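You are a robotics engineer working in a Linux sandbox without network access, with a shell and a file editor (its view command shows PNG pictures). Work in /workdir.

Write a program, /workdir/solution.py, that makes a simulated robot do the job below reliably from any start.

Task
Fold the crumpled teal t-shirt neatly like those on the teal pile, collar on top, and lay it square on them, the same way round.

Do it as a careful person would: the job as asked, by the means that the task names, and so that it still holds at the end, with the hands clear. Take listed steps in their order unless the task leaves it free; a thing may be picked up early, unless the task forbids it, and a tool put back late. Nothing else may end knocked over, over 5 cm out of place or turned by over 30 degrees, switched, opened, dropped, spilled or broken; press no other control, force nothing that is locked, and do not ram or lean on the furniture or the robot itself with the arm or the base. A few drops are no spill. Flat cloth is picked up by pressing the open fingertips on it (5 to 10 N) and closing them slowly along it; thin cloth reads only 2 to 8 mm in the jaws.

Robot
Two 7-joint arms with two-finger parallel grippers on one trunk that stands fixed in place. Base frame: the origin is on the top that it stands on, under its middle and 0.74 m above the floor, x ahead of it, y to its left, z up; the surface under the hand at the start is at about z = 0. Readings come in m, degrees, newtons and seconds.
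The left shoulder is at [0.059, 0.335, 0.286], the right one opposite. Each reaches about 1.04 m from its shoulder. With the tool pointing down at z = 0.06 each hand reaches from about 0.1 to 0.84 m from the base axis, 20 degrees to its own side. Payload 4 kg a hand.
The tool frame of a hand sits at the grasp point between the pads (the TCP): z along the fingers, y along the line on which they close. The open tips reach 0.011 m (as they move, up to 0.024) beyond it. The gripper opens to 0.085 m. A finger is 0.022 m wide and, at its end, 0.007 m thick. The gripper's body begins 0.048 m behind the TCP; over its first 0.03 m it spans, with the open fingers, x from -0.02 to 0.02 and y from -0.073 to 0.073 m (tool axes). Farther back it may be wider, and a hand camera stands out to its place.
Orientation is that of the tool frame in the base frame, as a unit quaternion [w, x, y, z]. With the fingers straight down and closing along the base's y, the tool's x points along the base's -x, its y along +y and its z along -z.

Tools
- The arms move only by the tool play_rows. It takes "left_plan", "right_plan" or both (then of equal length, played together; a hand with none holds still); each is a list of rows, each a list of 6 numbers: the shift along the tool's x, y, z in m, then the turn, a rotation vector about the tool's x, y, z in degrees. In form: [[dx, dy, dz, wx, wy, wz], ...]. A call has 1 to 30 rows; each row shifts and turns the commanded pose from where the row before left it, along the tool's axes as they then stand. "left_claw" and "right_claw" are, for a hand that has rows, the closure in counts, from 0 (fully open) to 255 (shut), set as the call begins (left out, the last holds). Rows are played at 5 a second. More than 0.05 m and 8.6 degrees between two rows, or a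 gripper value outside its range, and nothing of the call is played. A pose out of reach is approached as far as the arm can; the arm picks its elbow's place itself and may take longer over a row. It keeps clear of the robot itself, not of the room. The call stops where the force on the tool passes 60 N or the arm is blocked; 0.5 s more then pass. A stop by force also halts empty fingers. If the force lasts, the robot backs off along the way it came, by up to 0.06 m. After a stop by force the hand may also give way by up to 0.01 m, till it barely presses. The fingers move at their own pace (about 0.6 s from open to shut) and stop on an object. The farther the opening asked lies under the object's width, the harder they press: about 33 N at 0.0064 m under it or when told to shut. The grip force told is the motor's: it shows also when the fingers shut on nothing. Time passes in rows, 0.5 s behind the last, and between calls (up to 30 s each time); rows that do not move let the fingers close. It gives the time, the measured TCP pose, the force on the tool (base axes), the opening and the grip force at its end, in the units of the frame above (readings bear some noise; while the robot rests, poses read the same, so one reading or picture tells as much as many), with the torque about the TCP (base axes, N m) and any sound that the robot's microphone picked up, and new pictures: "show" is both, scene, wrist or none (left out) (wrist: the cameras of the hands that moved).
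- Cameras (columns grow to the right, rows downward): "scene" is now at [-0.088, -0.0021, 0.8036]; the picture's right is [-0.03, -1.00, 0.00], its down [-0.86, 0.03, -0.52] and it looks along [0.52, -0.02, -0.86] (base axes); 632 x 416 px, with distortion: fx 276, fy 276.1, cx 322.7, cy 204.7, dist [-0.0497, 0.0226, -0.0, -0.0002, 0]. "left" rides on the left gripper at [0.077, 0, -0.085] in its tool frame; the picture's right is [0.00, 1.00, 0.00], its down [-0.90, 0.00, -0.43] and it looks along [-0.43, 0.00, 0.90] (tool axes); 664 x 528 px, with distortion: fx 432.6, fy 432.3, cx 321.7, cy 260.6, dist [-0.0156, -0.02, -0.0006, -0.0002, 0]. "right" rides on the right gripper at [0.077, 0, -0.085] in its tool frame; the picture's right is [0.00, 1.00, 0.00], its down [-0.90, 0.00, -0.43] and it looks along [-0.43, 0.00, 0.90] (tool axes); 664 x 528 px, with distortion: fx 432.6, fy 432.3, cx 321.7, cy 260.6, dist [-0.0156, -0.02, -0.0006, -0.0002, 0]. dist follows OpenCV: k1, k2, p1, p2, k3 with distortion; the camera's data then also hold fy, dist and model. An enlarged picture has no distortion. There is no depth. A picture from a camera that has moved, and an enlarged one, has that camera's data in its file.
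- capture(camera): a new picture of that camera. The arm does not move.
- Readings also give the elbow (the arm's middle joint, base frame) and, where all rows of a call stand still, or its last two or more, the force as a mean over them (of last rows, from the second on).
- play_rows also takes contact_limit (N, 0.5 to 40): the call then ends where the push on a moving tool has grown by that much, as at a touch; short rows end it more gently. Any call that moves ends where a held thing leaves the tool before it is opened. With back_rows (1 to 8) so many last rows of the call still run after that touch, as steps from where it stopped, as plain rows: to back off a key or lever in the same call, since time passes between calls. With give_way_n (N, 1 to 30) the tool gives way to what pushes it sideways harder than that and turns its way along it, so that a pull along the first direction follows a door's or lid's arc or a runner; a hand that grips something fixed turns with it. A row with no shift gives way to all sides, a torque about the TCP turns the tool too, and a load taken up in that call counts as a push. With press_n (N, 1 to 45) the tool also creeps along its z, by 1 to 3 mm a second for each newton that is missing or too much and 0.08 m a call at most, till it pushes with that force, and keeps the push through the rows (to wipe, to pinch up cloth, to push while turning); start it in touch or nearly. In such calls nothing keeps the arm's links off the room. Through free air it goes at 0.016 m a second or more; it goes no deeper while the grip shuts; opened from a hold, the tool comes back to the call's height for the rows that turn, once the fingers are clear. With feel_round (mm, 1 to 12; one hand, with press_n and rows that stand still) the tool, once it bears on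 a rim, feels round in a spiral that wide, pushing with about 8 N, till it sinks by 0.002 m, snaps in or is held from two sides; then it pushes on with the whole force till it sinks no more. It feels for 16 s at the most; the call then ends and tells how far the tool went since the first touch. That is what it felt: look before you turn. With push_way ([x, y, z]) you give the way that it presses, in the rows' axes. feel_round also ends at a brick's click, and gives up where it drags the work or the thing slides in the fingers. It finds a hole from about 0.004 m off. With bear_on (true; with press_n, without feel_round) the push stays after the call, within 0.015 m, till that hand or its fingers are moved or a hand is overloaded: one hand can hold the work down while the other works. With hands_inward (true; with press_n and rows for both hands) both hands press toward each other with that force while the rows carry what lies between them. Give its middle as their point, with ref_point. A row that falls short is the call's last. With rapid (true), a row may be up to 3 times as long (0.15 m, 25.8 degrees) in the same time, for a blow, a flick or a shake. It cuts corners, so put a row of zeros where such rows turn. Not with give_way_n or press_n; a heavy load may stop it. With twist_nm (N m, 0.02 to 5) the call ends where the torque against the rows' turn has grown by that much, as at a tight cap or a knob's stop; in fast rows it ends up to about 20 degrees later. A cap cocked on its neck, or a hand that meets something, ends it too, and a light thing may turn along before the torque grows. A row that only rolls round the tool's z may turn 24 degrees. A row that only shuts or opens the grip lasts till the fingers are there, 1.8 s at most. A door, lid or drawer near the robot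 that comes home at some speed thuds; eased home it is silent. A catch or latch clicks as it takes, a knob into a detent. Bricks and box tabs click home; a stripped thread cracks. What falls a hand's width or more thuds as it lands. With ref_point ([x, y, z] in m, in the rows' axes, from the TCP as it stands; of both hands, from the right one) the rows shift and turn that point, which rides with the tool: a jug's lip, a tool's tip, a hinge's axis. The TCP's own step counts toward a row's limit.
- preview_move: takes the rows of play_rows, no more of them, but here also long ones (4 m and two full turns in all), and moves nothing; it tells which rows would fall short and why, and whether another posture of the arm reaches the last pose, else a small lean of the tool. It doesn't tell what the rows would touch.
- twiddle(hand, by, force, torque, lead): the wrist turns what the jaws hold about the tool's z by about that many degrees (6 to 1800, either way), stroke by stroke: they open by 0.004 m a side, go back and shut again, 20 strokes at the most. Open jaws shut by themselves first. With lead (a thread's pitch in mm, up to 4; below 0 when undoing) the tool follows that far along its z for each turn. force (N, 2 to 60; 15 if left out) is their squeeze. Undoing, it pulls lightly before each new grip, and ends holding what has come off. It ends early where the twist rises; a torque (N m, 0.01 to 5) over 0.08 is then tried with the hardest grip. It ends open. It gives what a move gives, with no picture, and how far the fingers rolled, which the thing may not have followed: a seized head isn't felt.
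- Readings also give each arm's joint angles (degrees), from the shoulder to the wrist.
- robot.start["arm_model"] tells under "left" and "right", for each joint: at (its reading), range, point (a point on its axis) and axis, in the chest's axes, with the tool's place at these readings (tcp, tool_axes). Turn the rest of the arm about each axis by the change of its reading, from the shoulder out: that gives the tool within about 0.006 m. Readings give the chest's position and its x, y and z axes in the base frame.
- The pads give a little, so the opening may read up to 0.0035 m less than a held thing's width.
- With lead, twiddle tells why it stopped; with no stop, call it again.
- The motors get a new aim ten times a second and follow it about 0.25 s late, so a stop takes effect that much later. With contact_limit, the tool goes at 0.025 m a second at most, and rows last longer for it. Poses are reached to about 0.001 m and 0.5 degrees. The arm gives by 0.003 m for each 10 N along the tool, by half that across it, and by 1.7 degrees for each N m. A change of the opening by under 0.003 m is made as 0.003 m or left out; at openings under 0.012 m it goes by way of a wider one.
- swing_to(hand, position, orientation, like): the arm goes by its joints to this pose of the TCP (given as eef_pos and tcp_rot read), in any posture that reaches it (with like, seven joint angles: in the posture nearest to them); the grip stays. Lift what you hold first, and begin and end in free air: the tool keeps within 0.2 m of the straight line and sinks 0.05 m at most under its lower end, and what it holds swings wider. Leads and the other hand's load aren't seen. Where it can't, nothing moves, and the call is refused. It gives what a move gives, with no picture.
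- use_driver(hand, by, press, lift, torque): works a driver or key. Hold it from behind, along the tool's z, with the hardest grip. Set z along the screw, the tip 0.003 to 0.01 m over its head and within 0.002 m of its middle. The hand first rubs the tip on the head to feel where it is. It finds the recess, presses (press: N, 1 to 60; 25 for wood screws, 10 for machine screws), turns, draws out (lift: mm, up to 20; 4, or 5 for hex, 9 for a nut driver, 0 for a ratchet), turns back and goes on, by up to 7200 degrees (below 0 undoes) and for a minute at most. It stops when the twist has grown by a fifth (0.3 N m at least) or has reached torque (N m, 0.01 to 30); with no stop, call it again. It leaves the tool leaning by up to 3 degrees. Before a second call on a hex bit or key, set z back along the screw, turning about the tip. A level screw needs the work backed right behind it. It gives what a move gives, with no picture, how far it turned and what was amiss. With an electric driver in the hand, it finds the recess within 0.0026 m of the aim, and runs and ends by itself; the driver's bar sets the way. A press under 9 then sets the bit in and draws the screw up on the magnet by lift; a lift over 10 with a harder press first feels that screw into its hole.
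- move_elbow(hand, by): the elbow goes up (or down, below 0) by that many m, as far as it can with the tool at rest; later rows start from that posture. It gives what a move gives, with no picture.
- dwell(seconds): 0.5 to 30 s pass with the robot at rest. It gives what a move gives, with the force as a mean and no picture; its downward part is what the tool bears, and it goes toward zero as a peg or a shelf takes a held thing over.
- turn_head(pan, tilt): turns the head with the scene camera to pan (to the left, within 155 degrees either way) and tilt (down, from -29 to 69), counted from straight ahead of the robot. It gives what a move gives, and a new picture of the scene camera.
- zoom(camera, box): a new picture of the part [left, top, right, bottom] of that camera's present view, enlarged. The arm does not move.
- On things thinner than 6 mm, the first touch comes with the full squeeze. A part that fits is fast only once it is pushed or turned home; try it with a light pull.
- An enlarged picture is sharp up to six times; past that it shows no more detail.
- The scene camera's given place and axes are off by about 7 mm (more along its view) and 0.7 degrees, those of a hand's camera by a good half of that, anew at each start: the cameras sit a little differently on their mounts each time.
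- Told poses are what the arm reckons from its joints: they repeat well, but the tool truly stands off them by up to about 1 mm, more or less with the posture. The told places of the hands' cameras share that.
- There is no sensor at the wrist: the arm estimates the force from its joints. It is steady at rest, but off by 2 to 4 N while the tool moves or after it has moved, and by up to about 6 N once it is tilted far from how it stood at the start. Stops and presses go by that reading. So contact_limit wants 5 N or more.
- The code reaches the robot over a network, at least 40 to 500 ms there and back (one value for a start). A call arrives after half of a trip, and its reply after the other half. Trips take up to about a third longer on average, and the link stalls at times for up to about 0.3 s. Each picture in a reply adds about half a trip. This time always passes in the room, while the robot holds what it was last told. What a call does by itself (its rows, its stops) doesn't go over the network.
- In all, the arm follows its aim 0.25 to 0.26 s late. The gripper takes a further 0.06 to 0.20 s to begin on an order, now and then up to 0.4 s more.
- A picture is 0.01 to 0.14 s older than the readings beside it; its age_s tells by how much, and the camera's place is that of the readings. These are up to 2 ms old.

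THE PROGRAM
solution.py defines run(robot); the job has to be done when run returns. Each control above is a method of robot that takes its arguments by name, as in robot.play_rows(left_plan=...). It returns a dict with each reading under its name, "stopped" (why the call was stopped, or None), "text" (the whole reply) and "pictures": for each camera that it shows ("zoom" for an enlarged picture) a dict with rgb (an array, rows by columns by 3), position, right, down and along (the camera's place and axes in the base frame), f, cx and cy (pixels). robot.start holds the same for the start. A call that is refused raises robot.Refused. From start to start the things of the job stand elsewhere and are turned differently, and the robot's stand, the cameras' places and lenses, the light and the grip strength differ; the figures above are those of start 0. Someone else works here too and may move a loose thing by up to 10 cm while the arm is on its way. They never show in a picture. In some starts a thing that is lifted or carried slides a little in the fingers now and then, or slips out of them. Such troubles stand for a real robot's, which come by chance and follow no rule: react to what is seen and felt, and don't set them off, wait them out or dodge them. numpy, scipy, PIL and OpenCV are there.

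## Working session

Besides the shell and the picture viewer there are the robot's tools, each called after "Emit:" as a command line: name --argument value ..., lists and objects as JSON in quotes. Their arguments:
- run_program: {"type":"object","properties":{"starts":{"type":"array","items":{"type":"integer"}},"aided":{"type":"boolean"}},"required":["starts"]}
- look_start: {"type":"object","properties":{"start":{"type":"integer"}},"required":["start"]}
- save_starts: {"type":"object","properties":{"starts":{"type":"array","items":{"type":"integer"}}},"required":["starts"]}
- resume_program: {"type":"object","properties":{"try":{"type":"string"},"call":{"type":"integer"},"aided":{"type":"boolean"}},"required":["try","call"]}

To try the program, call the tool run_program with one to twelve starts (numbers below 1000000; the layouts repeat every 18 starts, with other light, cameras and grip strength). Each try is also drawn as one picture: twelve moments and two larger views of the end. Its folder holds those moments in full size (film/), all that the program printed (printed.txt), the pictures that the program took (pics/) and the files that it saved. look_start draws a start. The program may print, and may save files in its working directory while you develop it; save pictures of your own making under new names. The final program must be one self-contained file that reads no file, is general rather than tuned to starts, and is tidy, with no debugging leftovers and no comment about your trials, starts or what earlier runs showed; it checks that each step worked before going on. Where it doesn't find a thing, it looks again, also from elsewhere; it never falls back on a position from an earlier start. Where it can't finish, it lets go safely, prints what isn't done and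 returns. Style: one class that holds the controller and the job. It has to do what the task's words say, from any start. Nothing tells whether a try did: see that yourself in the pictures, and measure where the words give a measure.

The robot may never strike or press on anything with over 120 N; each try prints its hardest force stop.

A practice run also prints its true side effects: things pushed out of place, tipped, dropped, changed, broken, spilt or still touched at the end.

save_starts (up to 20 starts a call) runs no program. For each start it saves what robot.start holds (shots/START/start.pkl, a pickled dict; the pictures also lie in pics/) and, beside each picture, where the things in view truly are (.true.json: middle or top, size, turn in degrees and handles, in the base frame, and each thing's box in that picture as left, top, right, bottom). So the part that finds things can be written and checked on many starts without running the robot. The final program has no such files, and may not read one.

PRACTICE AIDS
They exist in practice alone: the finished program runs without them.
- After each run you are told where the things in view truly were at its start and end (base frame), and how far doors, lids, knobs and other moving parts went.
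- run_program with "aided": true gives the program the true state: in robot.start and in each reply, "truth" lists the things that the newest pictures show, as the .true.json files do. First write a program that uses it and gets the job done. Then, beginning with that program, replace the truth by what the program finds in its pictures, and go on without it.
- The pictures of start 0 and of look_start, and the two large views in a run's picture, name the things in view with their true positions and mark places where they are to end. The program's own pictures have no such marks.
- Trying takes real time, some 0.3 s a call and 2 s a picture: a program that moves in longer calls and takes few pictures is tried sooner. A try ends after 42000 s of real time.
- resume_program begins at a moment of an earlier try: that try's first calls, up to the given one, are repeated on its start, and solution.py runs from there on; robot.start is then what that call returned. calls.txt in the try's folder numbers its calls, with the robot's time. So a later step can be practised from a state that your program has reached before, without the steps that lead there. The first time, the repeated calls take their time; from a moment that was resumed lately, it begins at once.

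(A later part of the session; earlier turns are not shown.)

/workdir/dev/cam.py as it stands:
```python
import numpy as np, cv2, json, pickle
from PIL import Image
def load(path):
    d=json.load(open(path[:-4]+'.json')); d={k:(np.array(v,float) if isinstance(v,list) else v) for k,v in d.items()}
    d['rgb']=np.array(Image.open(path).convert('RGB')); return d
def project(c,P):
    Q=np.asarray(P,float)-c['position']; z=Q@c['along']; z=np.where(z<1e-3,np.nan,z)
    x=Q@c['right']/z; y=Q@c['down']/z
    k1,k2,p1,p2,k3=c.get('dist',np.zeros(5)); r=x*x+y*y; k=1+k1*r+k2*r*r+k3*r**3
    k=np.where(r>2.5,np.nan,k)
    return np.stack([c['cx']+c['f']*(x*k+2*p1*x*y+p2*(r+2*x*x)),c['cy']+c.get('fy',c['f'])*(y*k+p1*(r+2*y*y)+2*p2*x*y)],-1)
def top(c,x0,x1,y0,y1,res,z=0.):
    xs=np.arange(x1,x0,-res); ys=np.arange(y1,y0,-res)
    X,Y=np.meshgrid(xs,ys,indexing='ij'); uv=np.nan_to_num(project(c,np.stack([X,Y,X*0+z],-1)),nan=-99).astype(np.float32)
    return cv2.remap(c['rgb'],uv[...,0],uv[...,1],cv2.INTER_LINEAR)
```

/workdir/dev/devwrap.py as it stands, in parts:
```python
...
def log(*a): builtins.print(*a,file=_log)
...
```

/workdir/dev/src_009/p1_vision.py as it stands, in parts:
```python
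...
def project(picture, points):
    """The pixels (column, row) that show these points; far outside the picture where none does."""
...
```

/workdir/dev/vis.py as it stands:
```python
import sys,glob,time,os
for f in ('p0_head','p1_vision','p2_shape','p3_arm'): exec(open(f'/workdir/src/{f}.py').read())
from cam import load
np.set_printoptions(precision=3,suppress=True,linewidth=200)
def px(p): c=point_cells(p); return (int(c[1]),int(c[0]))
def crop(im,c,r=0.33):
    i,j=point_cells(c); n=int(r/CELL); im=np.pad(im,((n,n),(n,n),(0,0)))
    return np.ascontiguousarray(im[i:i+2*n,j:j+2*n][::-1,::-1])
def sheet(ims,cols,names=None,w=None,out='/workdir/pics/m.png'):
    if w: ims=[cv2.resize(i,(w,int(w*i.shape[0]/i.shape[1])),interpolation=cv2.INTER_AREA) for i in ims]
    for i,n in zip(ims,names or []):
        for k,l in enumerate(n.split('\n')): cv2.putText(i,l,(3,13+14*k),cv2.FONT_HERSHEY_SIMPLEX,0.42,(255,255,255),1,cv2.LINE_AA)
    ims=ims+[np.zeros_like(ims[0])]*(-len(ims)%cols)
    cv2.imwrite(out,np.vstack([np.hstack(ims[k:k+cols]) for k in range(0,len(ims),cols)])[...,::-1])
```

View /workdir/pics/m.png

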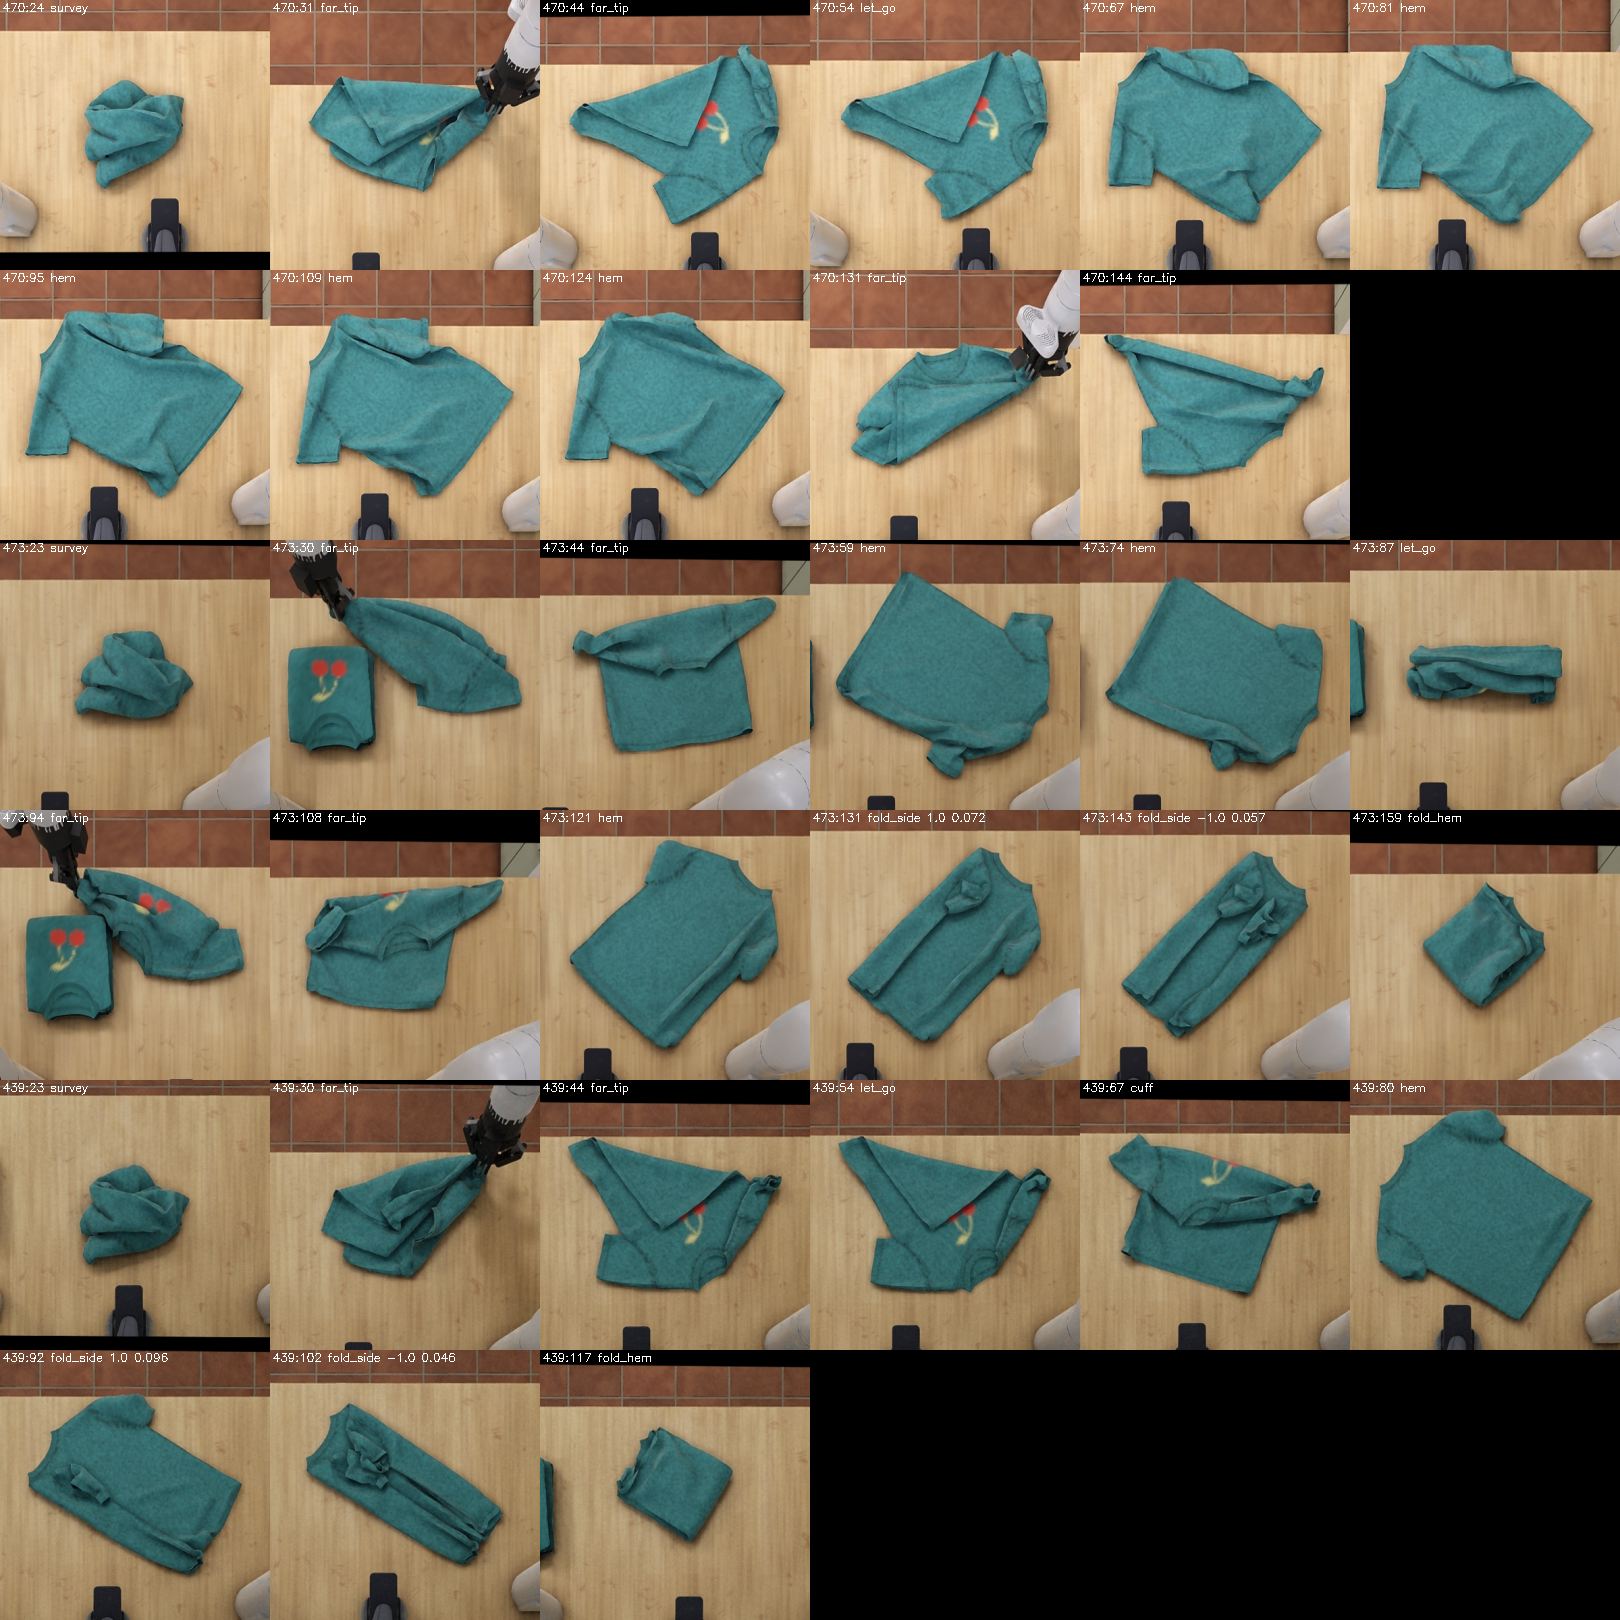

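```bash
cd /workdir/dev; awk '/LOOK 74/,/LOOK 87/' /workdir/runs/010_start473/log.txt | cut -c1-250 | head -60; echo; awk '/LOOK 44/,/LOOK 54/' /workdir/runs/010_start439/log.txt | cut -c1-250 | head -30; cat devwrap.py; cat dset.py t_hem.py
```

```text
   LOOK 74 at=[0.359, -0.167] area=0.127 print=0.0000 {'own_corners': [[0.317, 0.089], [0.578, -0.061], [0.438, -0.328], [0.172, -0.169]], 'neck': [0.24, -0.348], 'lies_open': 0.84, 'top_z': 0.038}
   FRAME o=[0.449 0.016] a=-116.8 L=0.431 W=0.310 neck=-0.022 res=5.5 left=[159. 154. 147. 175. 165.] right=[157. 154. 146. 175. 127.] out=[32, 34] drop=[17. 32.]
   fold_on False
== spread_by_hem
   not clear 0.0 r.joint=-0.143@77/81[  0.55   0.02   0.05 -15.    -2.8  -22.03]
   not clear 0.0 gap=-0.039@52/75[  0.2   -0.21   0.34 -15.     2.9   -0.78][  0.47  -0.28   0.34 165.     0.     0.  ]
   not clear 0.0 r.joint=-0.142@85/89[  0.55   0.02   0.05 -15.    -2.8  -22.03]
   not clear 0.0 gap=-0.019@67/90[   0.2    -0.21    0.34 -195.     -0.78   -2.9 ][  0.47  -0.28   0.34 165.     0.     0.  ]
   not clear 0.0 r.space=-0.044@55/88[  0.35  -0.44   0.45 -33.    18.06  20.47] r.joint=-0.102@84/88[  0.58  -0.05   0.05 -30.   -10.13 -19.55]
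   not clear 0.0 gap=-0.000@67/75[  0.33   0.07   0.01 -30.   -10.66   1.54][  0.57  -0.07   0.01 150.   -12.5  -21.65]
   not clear 0.0 gap=-0.014@22/25[   0.56   -0.02    0.1  -193.93    3.85   -7.88][  0.35   0.04   0.1  -25.21   4.51   4.21]
   not clear 0.0 r.trunk=-0.040@99/105[  0.19  -0.2    0.01  90.    25.   -24.  ] r.joint=-0.007@97/105[  0.22  -0.2    0.04  88.    16.1  -17.57]
   not clear 0.0 r.space=-0.045@61/91[  0.35  -0.44   0.45 -33.    18.06  20.47] r.joint=-0.102@88/91[  0.58  -0.05   0.05 -30.   -10.13 -19.55]
   not clear 0.0 gap=-0.000@81/87[   0.33    0.07    0.01 -210.    -10.66    1.54][  0.57  -0.07   0.01 150.   -12.5  -21.65]
75 t=201.8 w=3169 n=21  l: [ 0.562 -0.06   0.069] [-30.   3.  -1.] F[-1.  0.  0.] o=0.0275 e[0.37 0.18 0.52] j[ 27  56 -26  62  24  64 -22] r: [0.329 0.077 0.072] [-30.   3.  -2.] F[ 0. -0. -0.] o=0.0275 e[ 0.12 -0.06  0.61] j[ 78  40  30  96 -20  49
76 zoom {'camera': 'scene', 'box': [261, 104, 510, 324]}
77 t=203.8 w=3197 n=4  l: [ 0.562 -0.062  0.002] [-30.   0.  -0.] F[-1.  2.  9.] o=0.0281 e[0.4  0.16 0.48] j[ 27  63 -26  60  26  62 -22] r: [0.329 0.077 0.002] [-40.  -0.   0.] F[-1. -0.  7.] o=0.0281 e[ 0.16 -0.04  0.57] j[ 73  47  27  98 -30  42 
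78 t=205.0 w=3234 n=1  l: [ 0.562 -0.063  0.002] [-30.   0.  -0.] F[-4. -2.  7.] o=0.0032 e[0.39 0.16 0.48] j[ 27  63 -26  60  26  62 -22] r: [0.329 0.077 0.002] [-40.  -0.   0.] F[-1. -0.  7.] o=0.0032 e[ 0.15 -0.04  0.57] j[ 73  47  27  98 -30  42 
79 t=210.8 w=3398 n=25  l: [0.337 0.026 0.465] [90. -0. -9.] F[-0.  0. -2.] o=0.0029 e[0.13 0.29 0.7 ] j[  34   11  -10   62   -5  101 -135] r: [ 0.338 -0.245  0.465] [92. -0. 15.] F[0. 1. 0.] o=0.0032 e[ 0.05 -0.43  0.7 ] j[ 82 -14  61  80  -2 102  
80 zoom {'camera': 'scene', 'box': [303, 69, 484, 196]}
   front_faces_robot True
   not clear 0.0 r.trunk=-0.068@26/37[  0.19  -0.24   0.16  48.8   -1.56 -12.64] r.space=-0.186@36/37[ 0.09 -0.13  0.12 47.    7.07 -7.07]
   not clear 0.0 r.trunk=-0.046@27/35[  0.21  -0.2    0.03  92.    14.7  -20.31] r.space=-0.143@30/35[  0.17  -0.2    0.05  83.    22.08 -23.82] r.joint=-0.003@32/35[  0.17  -0.2    0.08  86.    12.43 -17.85]
   not clear -0.008 r.trunk=-0.068@26/37[  0.19  -0.24   0.16  48.8   -1.56 -12.64] r.space=-0.186@36/37[ 0.09 -0.13  0.12 47.    7.07 -7.07]
   not clear -0.008 r.trunk=-0.046@27/35[  0.21  -0.2    0.03  92.    14.7  -20.31] r.space=-0.143@30/35[  0.17  -0.2    0.05  83.    22.08 -23.82] r.joint=-0.003@32/35[  0.17  -0.2    0.08  86.    12.43 -17.85]
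   not clear 0.0 r.trunk=-0.014@25/34[  0.18  -0.2    0.08  77.    15.72 -20.77] r.space=-0.179@28/34[  0.13  -0.18   0.01  65.    15.09 -18.8 ] r.joint=-0.005@28/34[  0.13  -0.18   0.01  65.    15.09 -18.8 ]
   not clear 0.0 r.trunk=-0.069@23/36[  0.22  -0.24   0.16  60.2    3.08 -17.45] r.space=-0.222@31/36[  0.1   -0.17   0.03  64.    19.98 -15.64] r.joint=-0.003@31/36[  0.1   -0.17   0.03  64.    19.98 -15.64] r.miss=-0.008@5/36[ 0.42 -0.33  0.46 73. 
   not clear -0.008 r.trunk=-0.014@25/34[  0.18  -0.2    0.08  77.    15.72 -20.77] r.space=-0.179@28/34[  0.13  -0.18   0.01  65.    15.09 -18.8 ] r.joint=-0.005@28/34[  0.13  -0.18   0.01  65.    15.09 -18.8 ]
   not clear -0.008 r.trunk=-0.069@23/36[  0.22  -0.24   0.16  60.2    3.08 -17.45] r.space=-0.222@31/36[  0.1   -0.17   0.03  64.    19.98 -15.64] r.joint=-0.003@31/36[  0.1   -0.17   0.03  64.    19.98 -15.64] r.miss=-0.008@5/36[ 0.42 -0.33  0.46 7
SAY Starting this step again: there is no place to lay the cloth
== let_go
81 t=215.5 w=3531 n=10  l: [0.338 0.026 0.07 ] [90.  0.  0.] F[-1.  0.  0.] o=0.0029 e[0.23 0.19 0.65] j[  41   31  -10  110    8   39 -145] r: [ 0.338 -0.243  0.071] [92. -0.  0.] F[-0.  1.  1.] o=0.0032 e[ 0.17 -0.16  0.66] j[ 59  28  57 134 -41  3
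82 t=217.1 w=3572 n=1  l: [0.338 0.026 0.07 ] [90.  0.  0.] F[-2.  1. -0.] o=0.0496 e[0.23 0.19 0.65] j[  41   31  -10  110    8   39 -145] r: [ 0.338 -0.243  0.071] [92. -0.  0.] F[-0.  1.  1.] o=0.0496 e[ 0.17 -0.16  0.66] j[ 59  28  57 134 -41  38
83 t=218.1 w=3583 n=2  l: [0.337 0.026 0.12 ] [90.  0. -0.] F[-1. -1. -1.] o=0.0496 e[0.2  0.22 0.66] j[  40   26  -10  107    6   48 -144] r: [ 0.338 -0.243  0.121] [92.  0.  1.] F[-0.  2. -1.] o=0.0496 e[ 0.12 -0.19  0.68] j[ 70  21  68 130 -29  46
84 t=221.7 w=3590 n=14  l: [0.37  0.35  0.331] [90.  0.  0.] F[-2. -0. -1.] o=0.0496 e[0.06 0.34 0.71] j[  1   0   5  98   0  82 -86] r: [ 0.37  -0.349  0.33 ] [92.  0.  1.] F[-2.  1. -1.] o=0.0496 e[ 0.06 -0.39  0.7 ] j[ 81  -9  76 100   8  83  86]
85 swing_to {'hand': 'right', 'position': [0.37, -0.35, 0.35400000000000004], 'orientation': [-0.0, 0.6946583704589973, 0.7193398003386512, 0.0], 'like': [-4, 0, 0, 98, 0, 82, 92.0]}
86 zoom {'camera': 'scene', 'box': [116, 118, 344, 322]}
87 zoom {'camera': 'scene', 'box': [261, 104, 510, 324]}
   LOOK 87 at=[0.34, -0.115] area=0.035 print=0.0000 {'own_corners': [[0.37, -0.269], [0.39, 0.035], [0.299, 0.039], [0.296, -0.258]], 'neck': [0.354, -0.117], 'lies_open': 0.24, 'top_z': 0.062}

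   LOOK 44 at=[0.342, -0.074] area=0.096 print=0.0002 {'own_corners': [[0.318, -0.048], [0.502, 0.146], [0.201, 0.08], [0.396, -0.278]], 'neck': [0.211, -0.179], 'lies_open': 0.65, 'top_z': 0.032}
== spread_by_hem
45 t=131.2 w=1907 n=28  l: [ 0.426 -0.299  0.072] [144.   7.  -5.] F[ 1.  2. -1.] o=0.032 e[0.31 0.04 0.44] j[ 50  68 -43  40  46  74 138] r: [ 0.197 -0.134  0.072] [-36.   2.  -1.] F[-0. -0. -0.] o=0.0315 e[ 0.19 -0.28  0.68] j[  25   20  -40  140  
46 zoom {'camera': 'scene', 'box': [226, 108, 476, 333]}
47 t=134.1 w=1932 n=4  l: [ 0.427 -0.3    0.003] [144.   5.  -4.] F[-1.  2.  5.] o=0.032 e[0.32 0.02 0.4 ] j[ 51  75 -42  36  46  73 140] r: [ 0.197 -0.134  0.003] [-45.   8.  -8.] F[ 1. -1. 10.] o=0.032 e[ 0.15 -0.12  0.64] j[  68   32   -1  142   4
48 t=135.6 w=1977 n=1  l: [ 0.426 -0.301  0.004] [144.   5.  -4.] F[-2.  1.  4.] o=0.0023 e[0.32 0.02 0.4 ] j[ 51  75 -42  37  46  72 140] r: [ 0.197 -0.134  0.004] [-45.   8.  -8.] F[ 0. -2. 11.] o=0.0 e[ 0.15 -0.13  0.64] j[  68   32   -1  142   46
SAY Starting this step again: a hand has no cloth
== let_go
49 t=138.9 w=2069 n=1  l: [ 0.425 -0.301  0.004] [144.   5.  -3.] F[-1.  2.  1.] o=0.0499 e[0.32 0.02 0.4 ] j[ 51  75 -42  35  46  74 140] r: [ 0.197 -0.134  0.005] [-45.   8.  -8.] F[ 0. -1. -0.] o=0.0499 e[ 0.15 -0.13  0.64] j[  68   32   -2  142  
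50 t=141.1 w=2103 n=3  l: [ 0.425 -0.3    0.121] [144.   5.  -4.] F[ 0.  2. -0.] o=0.0499 e[0.3  0.02 0.44] j[ 54  69 -43  26  43  86 145] r: [ 0.197 -0.134  0.121] [-45.   8.  -8.] F[-1. -1.  0.] o=0.0499 e[ 0.11 -0.28  0.7 ] j[  50   11  -21  133  
51 t=146.3 w=2111 n=21  l: [0.37  0.35  0.331] [-99.   0.  -0.] F[-1.  0. -0.] o=0.0499 e[0.06 0.33 0.71] j[-34   0 -30  97   0  82 104] r: [ 0.37  -0.35   0.331] [-45.   0.   0.] F[-0.  3. -3.] o=0.0499 e[ 0.06 -0.34  0.71] j[  9  -1  13  98   0  82
52 swing_to {'hand': 'left', 'position': [0.37, 0.35, 0.35400000000000004], 'orientation': [0.0, -0.6427876096865395, 0.7660444431189779, -0.0], 'like': [-4, 0, 0, 98, 0, 82, 100.0]}
53 zoom {'camera': 'scene', 'box': [52, 131, 287, 345]}
54 zoom {'camera': 'scene', 'box': [226, 108, 476, 333]}
   LOOK 54 at=[0.338, -0.078] area=0.097 print=0.0002 {'own_corners': [[0.316, -0.049], [0.503, 0.145], [0.189, 0.069], [0.398, -0.289]], 'neck': [0.206, -0.184], 'lies_open': 0.65, 'top_z': 0.03}


import time, os, re, builtins, pickle, traceback
np.set_printoptions(precision=3, suppress=True, linewidth=200)
_log=open('log.txt','a',buffering=1)
def log(*a): builtins.print(*a,file=_log)
def start_no(): return int(re.findall(r'start(\d+)',os.getcwd())[-1])
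class Spy:
    max_calls=300; max_wall=6300; max_t=360
    def __init__(s,robot): s.r=robot; s.start=robot.start; s.Refused=robot.Refused; s.n=0; s.t0=time.time(); s.truth=None; s.piles=None; s.t=0
    def __getattr__(s,name):
        def call(**k):
            if s.n>s.max_calls or time.time()-s.t0>s.max_wall or s.t>s.max_t: log('GUARD'); builtins.print('GUARD',s.n,s.t); raise SystemExit
            r=getattr(s.r,name)(**k); s.n+=1; s.t=r.get('t',s.t)
            if name=='play_rows':
                hs=[h for h in HANDS if h+'_plan' in k]
                log(f"{s.n} t={r['t']} w={time.time()-s.t0:.0f} n={len(k[hs[0]+'_plan'])} {str(r['stopped'] or '')[:60]}",*[f"{h[0]}: {read_pose(r,h,0)[:3]} {read_pose(r,h,0)[3:].round()} F{np.array(r[h+'_wrist_force']).round()} o={r[h+'_opening']} e{np.round(r[h+'_elbow'],2)} j{np.round(r[h+'_joint angles']).astype(int)}" for h in hs])
                for ln in r['text'].split('\n'):
                    if 'reach' in ln or 'sound' in ln or 'heard' in ln: log('     !',ln[:200])
            else: log(s.n,name,k)
            T=r.get('truth') or []
            for t in T:
                if 'own_corners' in t: s.truth=t
            s.piles=[t for t in T if 'folded' in t['name'] and 'own_corners' not in t] or s.piles
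            return r
        return call
def traced(cls):
    for name in 'survey draw_out take_far_tip spread_by_cuff shrug pull_sleeves spread_by_hem front_faces_robot fold_on fold_side tuck_in fold_hem put_on_pile check_pile take_off_pile let_go has_moved pile_has_moved measure_pile find_shirt is_clear seen_from_above'.split():
        def wrap(f,name=name):
            def g(self,*a,**k):
                if name not in('has_moved','pile_has_moved','find_shirt','front_faces_robot','measure_pile','fold_on','is_clear','seen_from_above'): log('==',name,*[round(float(v),3) for v in a if isinstance(v,(int,float))]); self.story=getattr(self,'story',[])+[name.split('_')[-1]]
                if name=='fold_on':
                    F=a[0]; at=np.array([.03,.1,.2,.3,.37]) if F.length>.3 else np.array([.02,.06,.1,.14,.18]); n=neck_in(F)
                    log(f'   FRAME o={F.origin} a={F.angle:.1f} L={F.length:.3f} W={F.width:.3f} neck={n[0]:.3f} res={n[1]*1000:.1f} left={(1000*profile(F,(0,1),at)).round()} right={(1000*profile(F,(0,-1),at)).round()} out={[round(1000*(flank(F,q)[1].max()-np.median(flank(F,q)[1]))) for q in(1,-1)]} drop={(1000*(F.length-profile(F,(1,0),n[0]+np.array([.08,-.08])))).round()}')
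                r=f(self,*a,**k)
                if name=='find_shirt':
                    t=self.robot.truth or {}
                    log(f'   LOOK {self.robot.n} at={r.centre.round(3).tolist()} area={r.area:.3f} print={r.printed:.4f}',{k:np.array(t[k])[...,:2].tolist() if k!='lies_open' and k!='top_z' else t[k] for k in('own_corners','neck','lies_open','top_z') if k in t})
                elif name=='measure_pile' and r: log('   pile',{k:np.round(v,3).tolist() for k,v in vars(self.pile).items() if k!='corners'},[(p['centre'],p.get('yaw')) for p in self.robot.piles or []])
                elif name=='seen_from_above': log(f'   SCENE o={a[0].origin} a={a[0].angle:.1f} L={a[0].length:.3f} W={a[0].width:.3f}','kept' if r is a[0] else '')
                elif name=='survey': pickle.dump(self.mounts,open('mounts.pkl','wb')); log('   hub',self.hub,*[f'\n   {k}: '+' '.join(f'{p.origin.round(2)}{p.angle}:{p.cost:.1f}' for p in sorted(v,key=lambda p:p.cost)[:16 if k=='flat' else 5]) for k,v in self.places.items()])
                elif name=='check_pile': log('   END',r,self.robot.truth)
                elif name=='is_clear':
                    if not r and not QUIET: log('   not clear',a[1],why())
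                elif name=='front_faces_robot' or (name.endswith('moved') and r) or (name=='fold_on' and not r): log('  ',name,r)
                return r
            return g
        setattr(cls,name,wrap(getattr(cls,name)))
traced(ShirtFolder)
def print(*a): log('SAY',*a); builtins.print(*a)
_followed=followed; _eased=eased; LAST={}
_jf=joint_frames
def followed(hand,poses,*a):
    b,m=_followed(hand,poses,*a); LAST[hand]=(b,m,poses); LAST['args',hand]=a; return b,m
def which_joint(h,i):
    global joint_frames
    seen=[]
    def jf(model,angles): seen.append(angles); return _jf(model,angles)
    joint_frames=jf; a=LAST['args',h]; _followed(h,LAST[h][2][:i+1],*a); joint_frames=_jf
    lo,hi=np.transpose(a[1]['range']); q=seen[-1]; j=np.minimum(q-lo,hi-q).argmin(); return f'J{j+1}{q.round().astype(int).tolist()}'
def why():
    out=[]
    for h in HANDS:
        b,m,P=LAST[h]
        for k,n in enumerate('trunk table space pile joint miss'.split()):
            if m[:,k].min()<0: i=m[:,k].argmin(); out.append(f'{h[0]}.{n}={m[i,k]:.3f}@{i}/{len(P)}{P[i].round(2)}'+(which_joint(h,i) if n=='joint' and DETAIL else ''))
    g=gap(LAST['left'][0],LAST['right'][0])-0.004; i=g.argmin()
    if g[i]<0: out.append(f'gap={g[i]:.3f}@{i}/{len(g)}{LAST["left"][2][i].round(2)}{LAST["right"][2][i].round(2)}')
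    return ' '.join(out)
def eased(w,g,space):
    r=_eased(w,g,space); LAST['eased']=r,space; return r
_plans=plans
def plans(*a,**k):
    f=_plans(*a,**k)
    if not f and not QUIET:
        (P,c,m),space=LAST['eased']; j=m.min(1).argmax(); i=m[j].argmin(); N='trunk table space pile far near bend twist back sway'.split()
        log('   no plan',m[j].round(3),*[f'{h[0]}{P[h][j,i].round(2)} {N[posture(h,P[h][j,i],space)[1].argmin()]}={posture(h,P[h][j,i],space)[1].min():.3f}' for h in HANDS])
    return f
DETAIL=False; QUIET=False; _fc=ShirtFolder.folding_cost
def fc(self,*a):
    global QUIET
    QUIET=True; r=_fc(self,*a); QUIET=False
    if len(a)<5: log('   folding cost',r)
    return r
ShirtFolder.folding_cost=fc
"""collects LOOK states (mask, truth) of runs into /tmp/dset.pkl"""
import sys,re,glob,pickle,os
from vis import *
D=pickle.load(open('/workdir/dev/dset.pkl','rb')) if os.path.exists('/workdir/dev/dset.pkl') else {}
for run in sys.argv[1:]:
  for d in sorted(glob.glob(f'/workdir/runs/{run}_start*')):
    st=d.split('start')[-1]
    if not os.path.exists(d+'/mounts.pkl'): continue
    M=pickle.load(open(d+'/mounts.pkl','rb')); Z=sorted(glob.glob(d+'/pics/*_zoom.png'),key=lambda f:int(f.split('/')[-1].split('_')[0])); nz=0; step='heap'; held=False; last=None; pile=None
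    for ln in open(d+'/log.txt').read().split('\n')[:420]:
        nz+=bool(re.match(r'\d+ zoom',ln))
        if ln.startswith('== '): step=ln.split()[1]; held=step=='take_far_tip'
        if ln.startswith('   pile {'): pile=eval(ln[8:ln.index('}')+1])
        if re.search(r' l: .* r: ',ln): held=False
        m=re.match(r'\s+LOOK (\d+).*?area=([\d.]+).*?(\{.*\})?$',ln)
        if m and m[3] and 'own_corners' in m[3]:
            T=eval(m[3]); c=np.array(T['own_corners'])[:,:2]
            if last is not None and abs(c-last).max()<0.003: continue
            last=c; im=top_view(remounted(load(Z[nz-1]),M['scene']),np.clip(0.0005/float(m[2]),0.004,0.012))
            if pile: im[morph(filled(spot(np.array([[1,1],[1,-1],[-1,-1],[-1,1]])*[.12,.1],np.array(pile['centre'])*1.02,pile['angle'])),cv2.MORPH_DILATE,.012)]=0
            P=cloth_patches(im)
            if not P: continue
            S=shape_of(min(P,key=lambda q:distance(cell_points(np.argwhere(q).mean(0)),c.mean(0))),im)
            i,j=point_cells((S.edge.min(0)+S.edge.max(0))/2); n=220
            D[f'{run}:{st}:{m[1]}']=dict(step='line' if held else step,edge=S.edge,area=S.area,centre=S.centre,printed=S.printed,truth=c,neck=T['neck'][:2],ij=(i,j),im=np.pad(im,((n,n),(n,n),(0,0)))[i:i+2*n,j:j+2*n].copy())
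pickle.dump(D,open('/workdir/dev/dset.pkl','wb'))
import collections; print(collections.Counter(v['step'] for v in D.values()))
import pickle,sys
from vis import *
D=pickle.load(open('dset.pkl','rb')); ims=[];names=[]; tally=[0,0,0]
for k,v in D.items():
    if v['step'] in('line','survey','heap') or v['area']<0.065 or v['area']>0.112 or v['step'].startswith(('fold','shrug','pull','tuck')): continue
    T=v['truth']; Hs=hems_of(v['edge']); err=lambda h:min(distance(h,T[:2]).max(),distance(h[::-1],T[:2]).max())
    vis=max(distance(v['edge'],t).min() for t in T[:2]); w=distance(T[0],T[1])
    ok=bool(Hs) and err(Hs[0])<0.04
    if Hs: tally[0 if ok else 1]+=1
    if ok or (not Hs and (w<0.2 or vis>0.03)): continue
    tally[2]+=not Hs
    im=v['im'].copy(); i,j=v['ij']; n=220; px=lambda p:tuple(int(x) for x in (point_cells(p)-[i-n,j-n])[::-1])
    for q,t in enumerate(T): cv2.circle(im,px(t),5,[(255,0,0),(255,0,0),(255,255,0),(255,255,0)][q],2)
    for c in corners(v['edge']): cv2.circle(im,px(c.point),3,(255,255,255),-1)
    if Hs: cv2.line(im,px(Hs[0][0]),px(Hs[0][1]),(0,0,255),2)
    ims.append(cv2.resize(im[20:420,20:420],(300,300),interpolation=cv2.INTER_AREA)); names.append(f"{k} {v['step'][-7:]} A={v['area']:.3f} w={w:.3f}")
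print(tally); sheet(ims,6,names)
```

```bash
cd /workdir/dev; cp -r ../src src_010; python3 dset.py 010; sed -i 's/v\[.area.\]>0.112/v["area"]>0.14/' t_hem.py; python3 t_hem.py
```

```text
Counter({'line': 95, 'spread_by_hem': 71, 'take_far_tip': 69, 'fold_side': 65, 'survey': 48, 'fold_hem': 27, 'spread_by_cuff': 24, 'let_go': 19, 'spread_by_sleeves': 6, 'shrug': 6, 'pull_sleeves': 5, 'spread_by_shoulders': 3, 'shrug_back': 3})
[119, 5, 7]
```

View /workdir/pics/m.png

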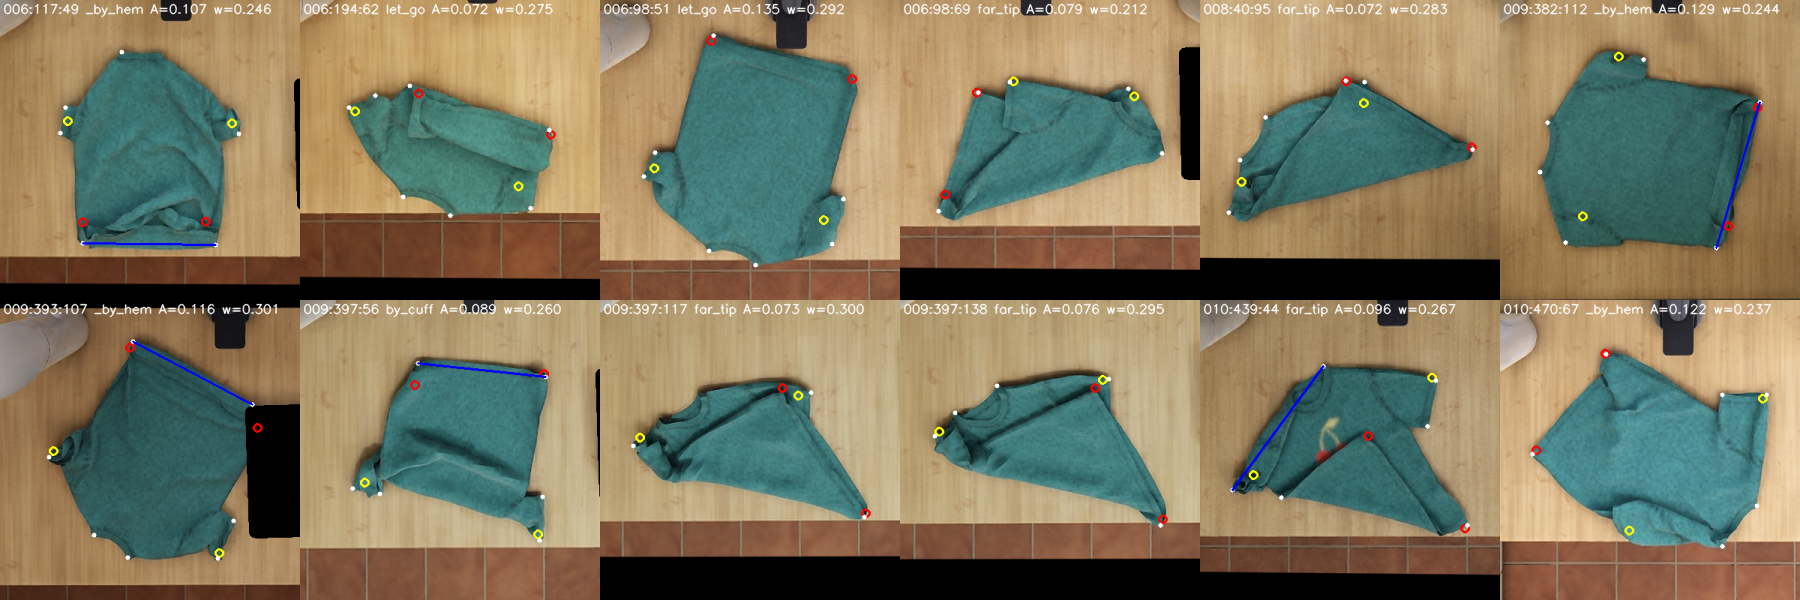

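```bash
cd /workdir/dev; ls /workdir/runs/010_start432/film | tail -5; ls /workdir/runs/010_start432/pics | grep png | tail -8; cat > /tmp/a.py <<'E'
from vis import *
import glob
ims=[];names=[]
for st in (432,435,439,442,451,456,458,462,482,484):
    d=f'/workdir/runs/010_start{st}'
    f=sorted(glob.glob(d+'/pics/*_zoom.png'),key=lambda f:int(f.split('/')[-1].split('_')[0]))[-1]
    p=load(f); pile=[eval(l[8:l.index('}')+1]) for l in open(d+'/log.txt') if l.startswith('   pile {')][-1]
    c=project(p,np.r_[pile['centre'],0.04]).astype(int); r=int(p['f']*0.2)
    im=np.pad(p['rgb'],((r,r),(r,r),(0,0)))[c[1]:c[1]+2*r,c[0]:c[0]+2*r]; ims.append(cv2.resize(im,(340,340),interpolation=cv2.INTER_CUBIC)); names.append(str(st))
sheet(ims,5,names)
E
PYTHONPATH=. python3 /tmp/a.py; cat mock2.py
```

```text
07_182s.png
08_217s.png
09_258s.png
10_304s.png
11_341s.png
123_zoom.png
133_zoom.png
134_zoom.png
136_left.png
141_left.png
145_zoom.png
158_left.png
162_zoom.png
import numpy as np, pickle, cv2, sys, os, time
from scipy.spatial.transform import Rotation as Rot
from mock import Mock
PILES={0:(.332,.443,91),1:(.332,.343,91),2:(.232,.543,91),3:(.282,.293,91),4:(.168,-.643,-89),5:(.332,.243,91),6:(.282,.543,91),7:(.282,.393,91),8:(.282,.393,91),9:(.332,.343,91),10:(.282,.393,91),11:(.332,.443,91),12:(.282,.443,91),13:(.548,.361,46),14:(.282,.393,91),15:(.332,.143,91),16:(.282,.393,91),17:(.168,-.543,-89)}
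HEAPS=[(.361,.02),(.345,-.022),(.241,.077),(.266,-.137),(.225,-.24),(.341,-.166),(.295,.105),(.246,.003),(.29,-.053),(.305,-.02),(.236,.018),(.383,.029),(.22,.022),(.182,.077),(.296,-.034),(.306,-.278),(.305,-.042),(.154,-.154)]
def hd(a): return np.array([np.cos(np.radians(a)),np.sin(np.radians(a))])
def fr(P,o,a): P=np.array(P,float); return o+P[...,:1]*hd(a)+P[...,1:]*hd(a+90)
def mir(P): return np.vstack([P,(np.array(P)*[1,-1])[::-1]])
SH=dict(heap=[(-.085,.105),(-.09,-.03),(-.03,-.085),(0,-.125),(.05,-.085),(.105,-.05),(.09,.02),(.07,.08),(-.02,.09)],
 line=[(-.01,.02),(.40,.13),(.47,.07),(.42,-.01),(.46,-.06),(.42,-.11),(-.01,-.02)],
 diag=[(-.03,.24),(.115,.06),(.145,.095),(.24,.06),(.215,-.04),(.16,-.145),(.01,-.22),(-.06,-.21)],
 sleeves=mir([(-.05,.0),(0,.24),(.04,.155),(.28,.155)]),
 flat=mir([(-.014,0.),(-.014,.155),(.236,.155),(.225,.19),(.30,.2),(.345,.19),(.375,.137),(.414,.052),(.399,.025),(.394,0)]),
 shrugged=mir([(-.014,0.),(-.014,.155),(.236,.155),(.235,.175),(.325,.175),(.385,.098),(.414,.052),(.399,.025),(.394,0)]),
 out=mir([(-.014,0.),(-.014,.155),(.236,.155),(.22,.19),(.30,.238),(.375,.137),(.414,.052),(.399,.025),(.394,0)]))
PK=mir([(0,0),(0,.094),(.205,.094),(.228,.052),(.213,.025),(.21,0)])
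class World(Mock):
    def __init__(s,ns,start,seed=0):
        Mock.__init__(s,ns,start,None); s.script=s; s.rng=np.random.default_rng(seed*100+start)
        px,py,yaw=PILES[start]; s.ta=yaw-91; s.tc=fr([-.135,-.29],np.array([px,py]),s.ta)
        s.walls=[(fr([-.375,0],s.tc,s.ta),hd(s.ta)),(fr([0,-.92],s.tc,s.ta),hd(s.ta+90))]; s.down=True
        s.pa=yaw+90; s.po=np.array([px,py])-.114*hd(s.pa)
        s.state='heap'; s.polys=[fr(SH['heap'],np.array(HEAPS[start]),s.rng.uniform(-60,60))]; s.marks=[]
        n=cv2.GaussianBlur(s.rng.normal(size=(1000,1000)).astype(np.float32),(0,0),2); s.tex=1+0.06*n/n.std()
        s.err={c:np.r_[s.rng.normal(size=3)*.004,s.rng.normal(size=3)*.006] for c in('scene','left','right')}
        s.pan=0; s.held={}; s.trace=[]; s.face=None; s.events=[]; s.onpile=None
    def cam(s,c):
        if c=='scene':
            d=dict(s.start['pictures']['scene']); Rz=Rot.from_euler('z',s.pan,degrees=True).as_matrix()
            d.update(position=np.array([-.0916,0,.8]),right=Rz@[0,-1,0],down=Rz@[-.882,0,-.4713],along=Rz@[.4713,0,-.882]); shp=(416,632)
        else:
            d=dict(s.start['pictures'][c]); p,R=s.P[c]
            d.update(position=p+R@[.077,0,-.085],right=R@[0,1,0],down=R@[-.9022,0,-.4314],along=R@[-.4314,0,.9022]); shp=(528,664)
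        d['dist']=np.zeros(5); d['fy']=d['f']; return d,shp
    def picture(s,m,c):
        name='scene' if c=='zoom' else c; d,shp=s.cam(name)
        if c=='zoom':
            l,t,r,b=s.box; assert r>l and b>t; k=min(632/(r-l),415/(b-t)); d.update(f=d['f']*k,fy=d['f']*k,cx=316-((l+r)/2-d['cx'])*k,cy=207-((t+b)/2-d['cy'])*k)
        T=s.ns['remounted'](d,s.err[name]); v,u=np.mgrid[:shp[0],:shp[1]]
        ray=((u-d['cx'])/d['f'])[...,None]*T['right']+((v-d['cy'])/d['f'])[...,None]*T['down']+T['along']
        P=(T['position']-ray*T['position'][2]/np.minimum(ray[...,2:],-1e-3))[...,:2]-s.tc
        a,b=P@hd(s.ta),P@hd(s.ta+90); on=(abs(a)<.375)&(abs(b)<.75)
        t=cv2.remap(s.tex,(500+a/.0016).astype(np.float32),(500+b/.0016).astype(np.float32),cv2.INTER_LINEAR)
        im=np.where(on[...,None],t[...,None]*[200,168,118],[140,85,62]).clip(1,255).astype(np.uint8)
        F=(T['position']-ray*(T['position'][2]+.74)/np.minimum(ray[...,2:],-1e-3))[...,:2]
        for o,n_ in s.walls: im[~on&((F-o)@n_<0)]=(125,135,95)
        def poly(P,z,col):
            P=np.asarray(P); q=s.ns['project'](T,P if P.shape[1]==3 else np.c_[P,np.full(len(P),z)])
            if q.min()>-5000: cv2.fillPoly(im,[np.rint(q*8).astype(np.int32)],col,cv2.LINE_AA,3)
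        ring=0.015*np.array([hd(a) for a in range(0,360,30)])
        def cherries(o,a,z):
            for b in(.017,-.017): poly(fr([.06,b],o,a)+ring,z,(215,75,65))
        poly(fr(PK,s.po,s.pa),.01,(50,110,110)); poly(fr(PK,s.po,s.pa),.034,(60,125,125)); cherries(s.po,s.pa,.042)
        for P in s.polys: poly(P,{'packet':.015,'strip':.008}.get(s.state,.004),(60,125,125))
        if s.onpile: poly(fr(PK,*s.onpile),.055,(60,125,125)); cherries(*s.onpile,.065)
        if s.state=='hang' and s.face:
            Q=s.poses(); m=(Q['left'][:3]+Q['right'][:3])/2
            poly(m+[[0,.1,-.02],[0,-.1,-.02],[0,-.1,-.3],[0,.1,-.3]],0,(60,125,125)); poly(m+[0,0,-.2]+np.c_[0*ring[:,0],ring*[2,1]],0,(215,75,65))
        if s.state=='flat' and not s.down: cherries(s.polys[0].mean(0),0,.004)
        poly([(-.1,.03),(.06,.03),(.06,-.03),(-.1,-.03)],.115,(30,30,32))
        d['rgb']=im; return d
    def zoom(s,camera,box): s.box=box; return s.reply(['zoom'])
    def turn_head(s,pan,tilt): s.pan=pan; return Mock.turn_head(s,pan,tilt)
    def poses(s):
        Q=Mock.poses(s)
        if getattr(s,'held',None): s.trace.append(Q)
        return Q
    def play_rows(s,**k):
        Q=s.poses(); gone=[]
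        for h in('left','right'):
            c=k.get(h+'_claw')
            if c==255 and h not in s.held:
                s.held[h]=Q[h].copy()
                d=max(cv2.pointPolygonTest((P*1000).astype(np.float32),tuple(Q[h][:2]*1000),True) for P in s.polys) if s.polys else 0
                if d<3 or d>30: print('   pinch depth',h,round(d),s.state)
            elif c is not None and c<255 and h in s.held: gone.append(h)
        if gone: s.release(gone,Q)
        r=Mock.play_rows(s,**k); Q=s.poses()
        if s.held and min(Q[h][2] for h in s.held)>.3 and s.state not in('hang','packet'):
            s.before=s.state; s.face=s.rng.random()<.5
            if len(s.held)==2 and s.state in('sleeves','flat','out') and s.rng.random()<.8:
                a,b=s.held['left'][:2],s.held['right'][:2]; s.face=(((a+b)/2-s.polys[0].mean(0))@s.ns['left_of'](a-b)>0)==s.down
            s.state='hang'; s.polys=[]
        if len(s.held)==1 and not gone and s.state!='line' and s.state!='packet':
            h,=s.held
            if Q[h][2]<.04 and max(q[h][2] for q in s.trace)>.35:
                s.state='line'; s.polys=[fr(SH['line'],Q[h][:2],s.drag([h])+s.rng.normal()*4)]; s.events.append(('line',h,Q[h].round(2).tolist(),round(s.drag([h]))))
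        return r
    def drag(s,hs):
        M=np.array([np.mean([q[h][:3] for h in hs],0) for q in s.trace]); k=np.flatnonzero(M[:,2]>.2)[-1]; v=M[k]-M[-1]
        return np.degrees(np.arctan2(v[1],v[0]))
    def release(s,hs,Q):
        was=dict(s.held)
        for h in hs: del s.held[h]
        if s.state=='hang':
            o=np.mean([Q[h][:2] for h in hs],0); a=s.drag(hs)
            s.state={'line':'diag','diag':'sleeves'}.get(s.before,'flat' if max(q['left'][2] for q in s.trace)>.44 else 'sleeves'); P=np.array(SH[s.state])*[1,s.rng.choice([1,-1])]
            s.at=(o+s.rng.normal(size=2)*.006,a+s.rng.normal()*2.5); s.polys=[fr(P,*s.at)]; s.events.append((s.state,o.round(2).tolist(),round(a)))
            s.down=((Q['left'][:2]-Q['right'][:2])@hd(a+90)>0)==s.face
            if not s.down: s.events.append('UP')
        elif s.state=='packet':
            br=lambda W:s.ns['bearing'](W['left'][:2]-W['right'][:2]); s.polys=[]; a=s.fa+180+br(Q)-br(was); s.onpile=((Q['left'][:2]+Q['right'][:2])/2-.023*hd(a),a); s.state='done'
            M=np.array([np.linspace(q['left'][:3],q['right'][:3],5)*1.0 for q in s.trace]); M=M[M[:,0,2]>.2]; M=M[:,2:3]+(M-M[:,2:3])*1.33; B=s.ns['TRUNK_BALLS']; B=B[B[:,2]<.33]
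            cl=(np.linalg.norm(M[...,None,:2]-B[:,:2],axis=-1)-B[:,3]).min()
            s.events.append(('put',(s.onpile[0]-s.po).round(3).tolist(),round((a-s.pa+180)%360-180),'cloth',round(float(cl),3),*[(was[h][3:].round().astype(int).tolist(),Q[h][3:].round().astype(int).tolist()) for h in hs]))
        elif s.state in('flat','shrugged') and min((was[h][:2]-s.at[0])@hd(s.at[1]) for h in hs)>.2:
            s.state={'flat':'shrugged','shrugged':'out'}[s.state]; s.polys=[fr(SH[s.state],*s.at)]; s.events.append(s.state)
        elif s.state in('flat','out','half','strip'):
            A=np.mean([was[h][:2] for h in hs],0); B=np.mean([Q[h][:2] for h in hs],0); m=(A+B)/2; n=(A-B)/np.linalg.norm(A-B); m=m-0.0135*n; out=[]
            for P in s.polys:
                for sg in(-1,1):
                    d=sg*(P-m)@n; R=[]
                    for i in range(len(P)):
                        j=(i+1)%len(P)
                        if d[i]>=0: R.append(P[i])
                        if d[i]*d[j]<0: R.append(P[i]+(P[j]-P[i])*d[i]/(d[i]-d[j]))
                    if len(R)>2: R=np.array(R); out.append(R if sg<0 else R-2*((R-m)@n)[:,None]*n)
            s.polys=out; s.state={'flat':'half','out':'half','half':'strip','strip':'packet'}[s.state]; s.fa=np.degrees(np.arctan2(-n[1],-n[0]))
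            s.events.append((s.state,*[(h[0],was[h][3:].round().tolist(),Q[h][3:].round().tolist()) for h in hs]))
        if not s.held: s.trace=[]
if __name__=='__main__':
    for st in map(int,sys.argv[2:]):
        d=f'/tmp/m_start{st+18*int(sys.argv[1])}'; os.makedirs(d,exist_ok=True); os.chdir(d); open('log.txt','w')
        ns={}; exec(compile(open('/workdir/solution.py').read(),'/workdir/solution.py','exec'),ns); m=World(ns,st,int(sys.argv[1])); t=time.time(); print('== layout',st)
        ns['run'](m); print('  end',m.state,f't={m.t:.0f} calls={m.calls} cpu={time.time()-t:.0f} wall={m.minwall:.3f} gap={m.mingap:.3f} swings={m.swings}',*m.events,sep=' ')Traceback (most recent call last):
  File "/tmp/a.py", line 1, in <module>
    from vis import *
  File "/workdir/dev/vis.py", line 2, in <module>
    for f in ('p0_head','p1_vision','p2_shape','p3_arm'): exec(open(f'/workdir/src/{f}.py').read())
                                                          ~~~~^^^^^^^^^^^^^^^^^^^^^^^^^^^^^^^^^^^^^
  File "<string>", line 11, in <module>
ModuleNotFoundError: No module named 'cv2'
```

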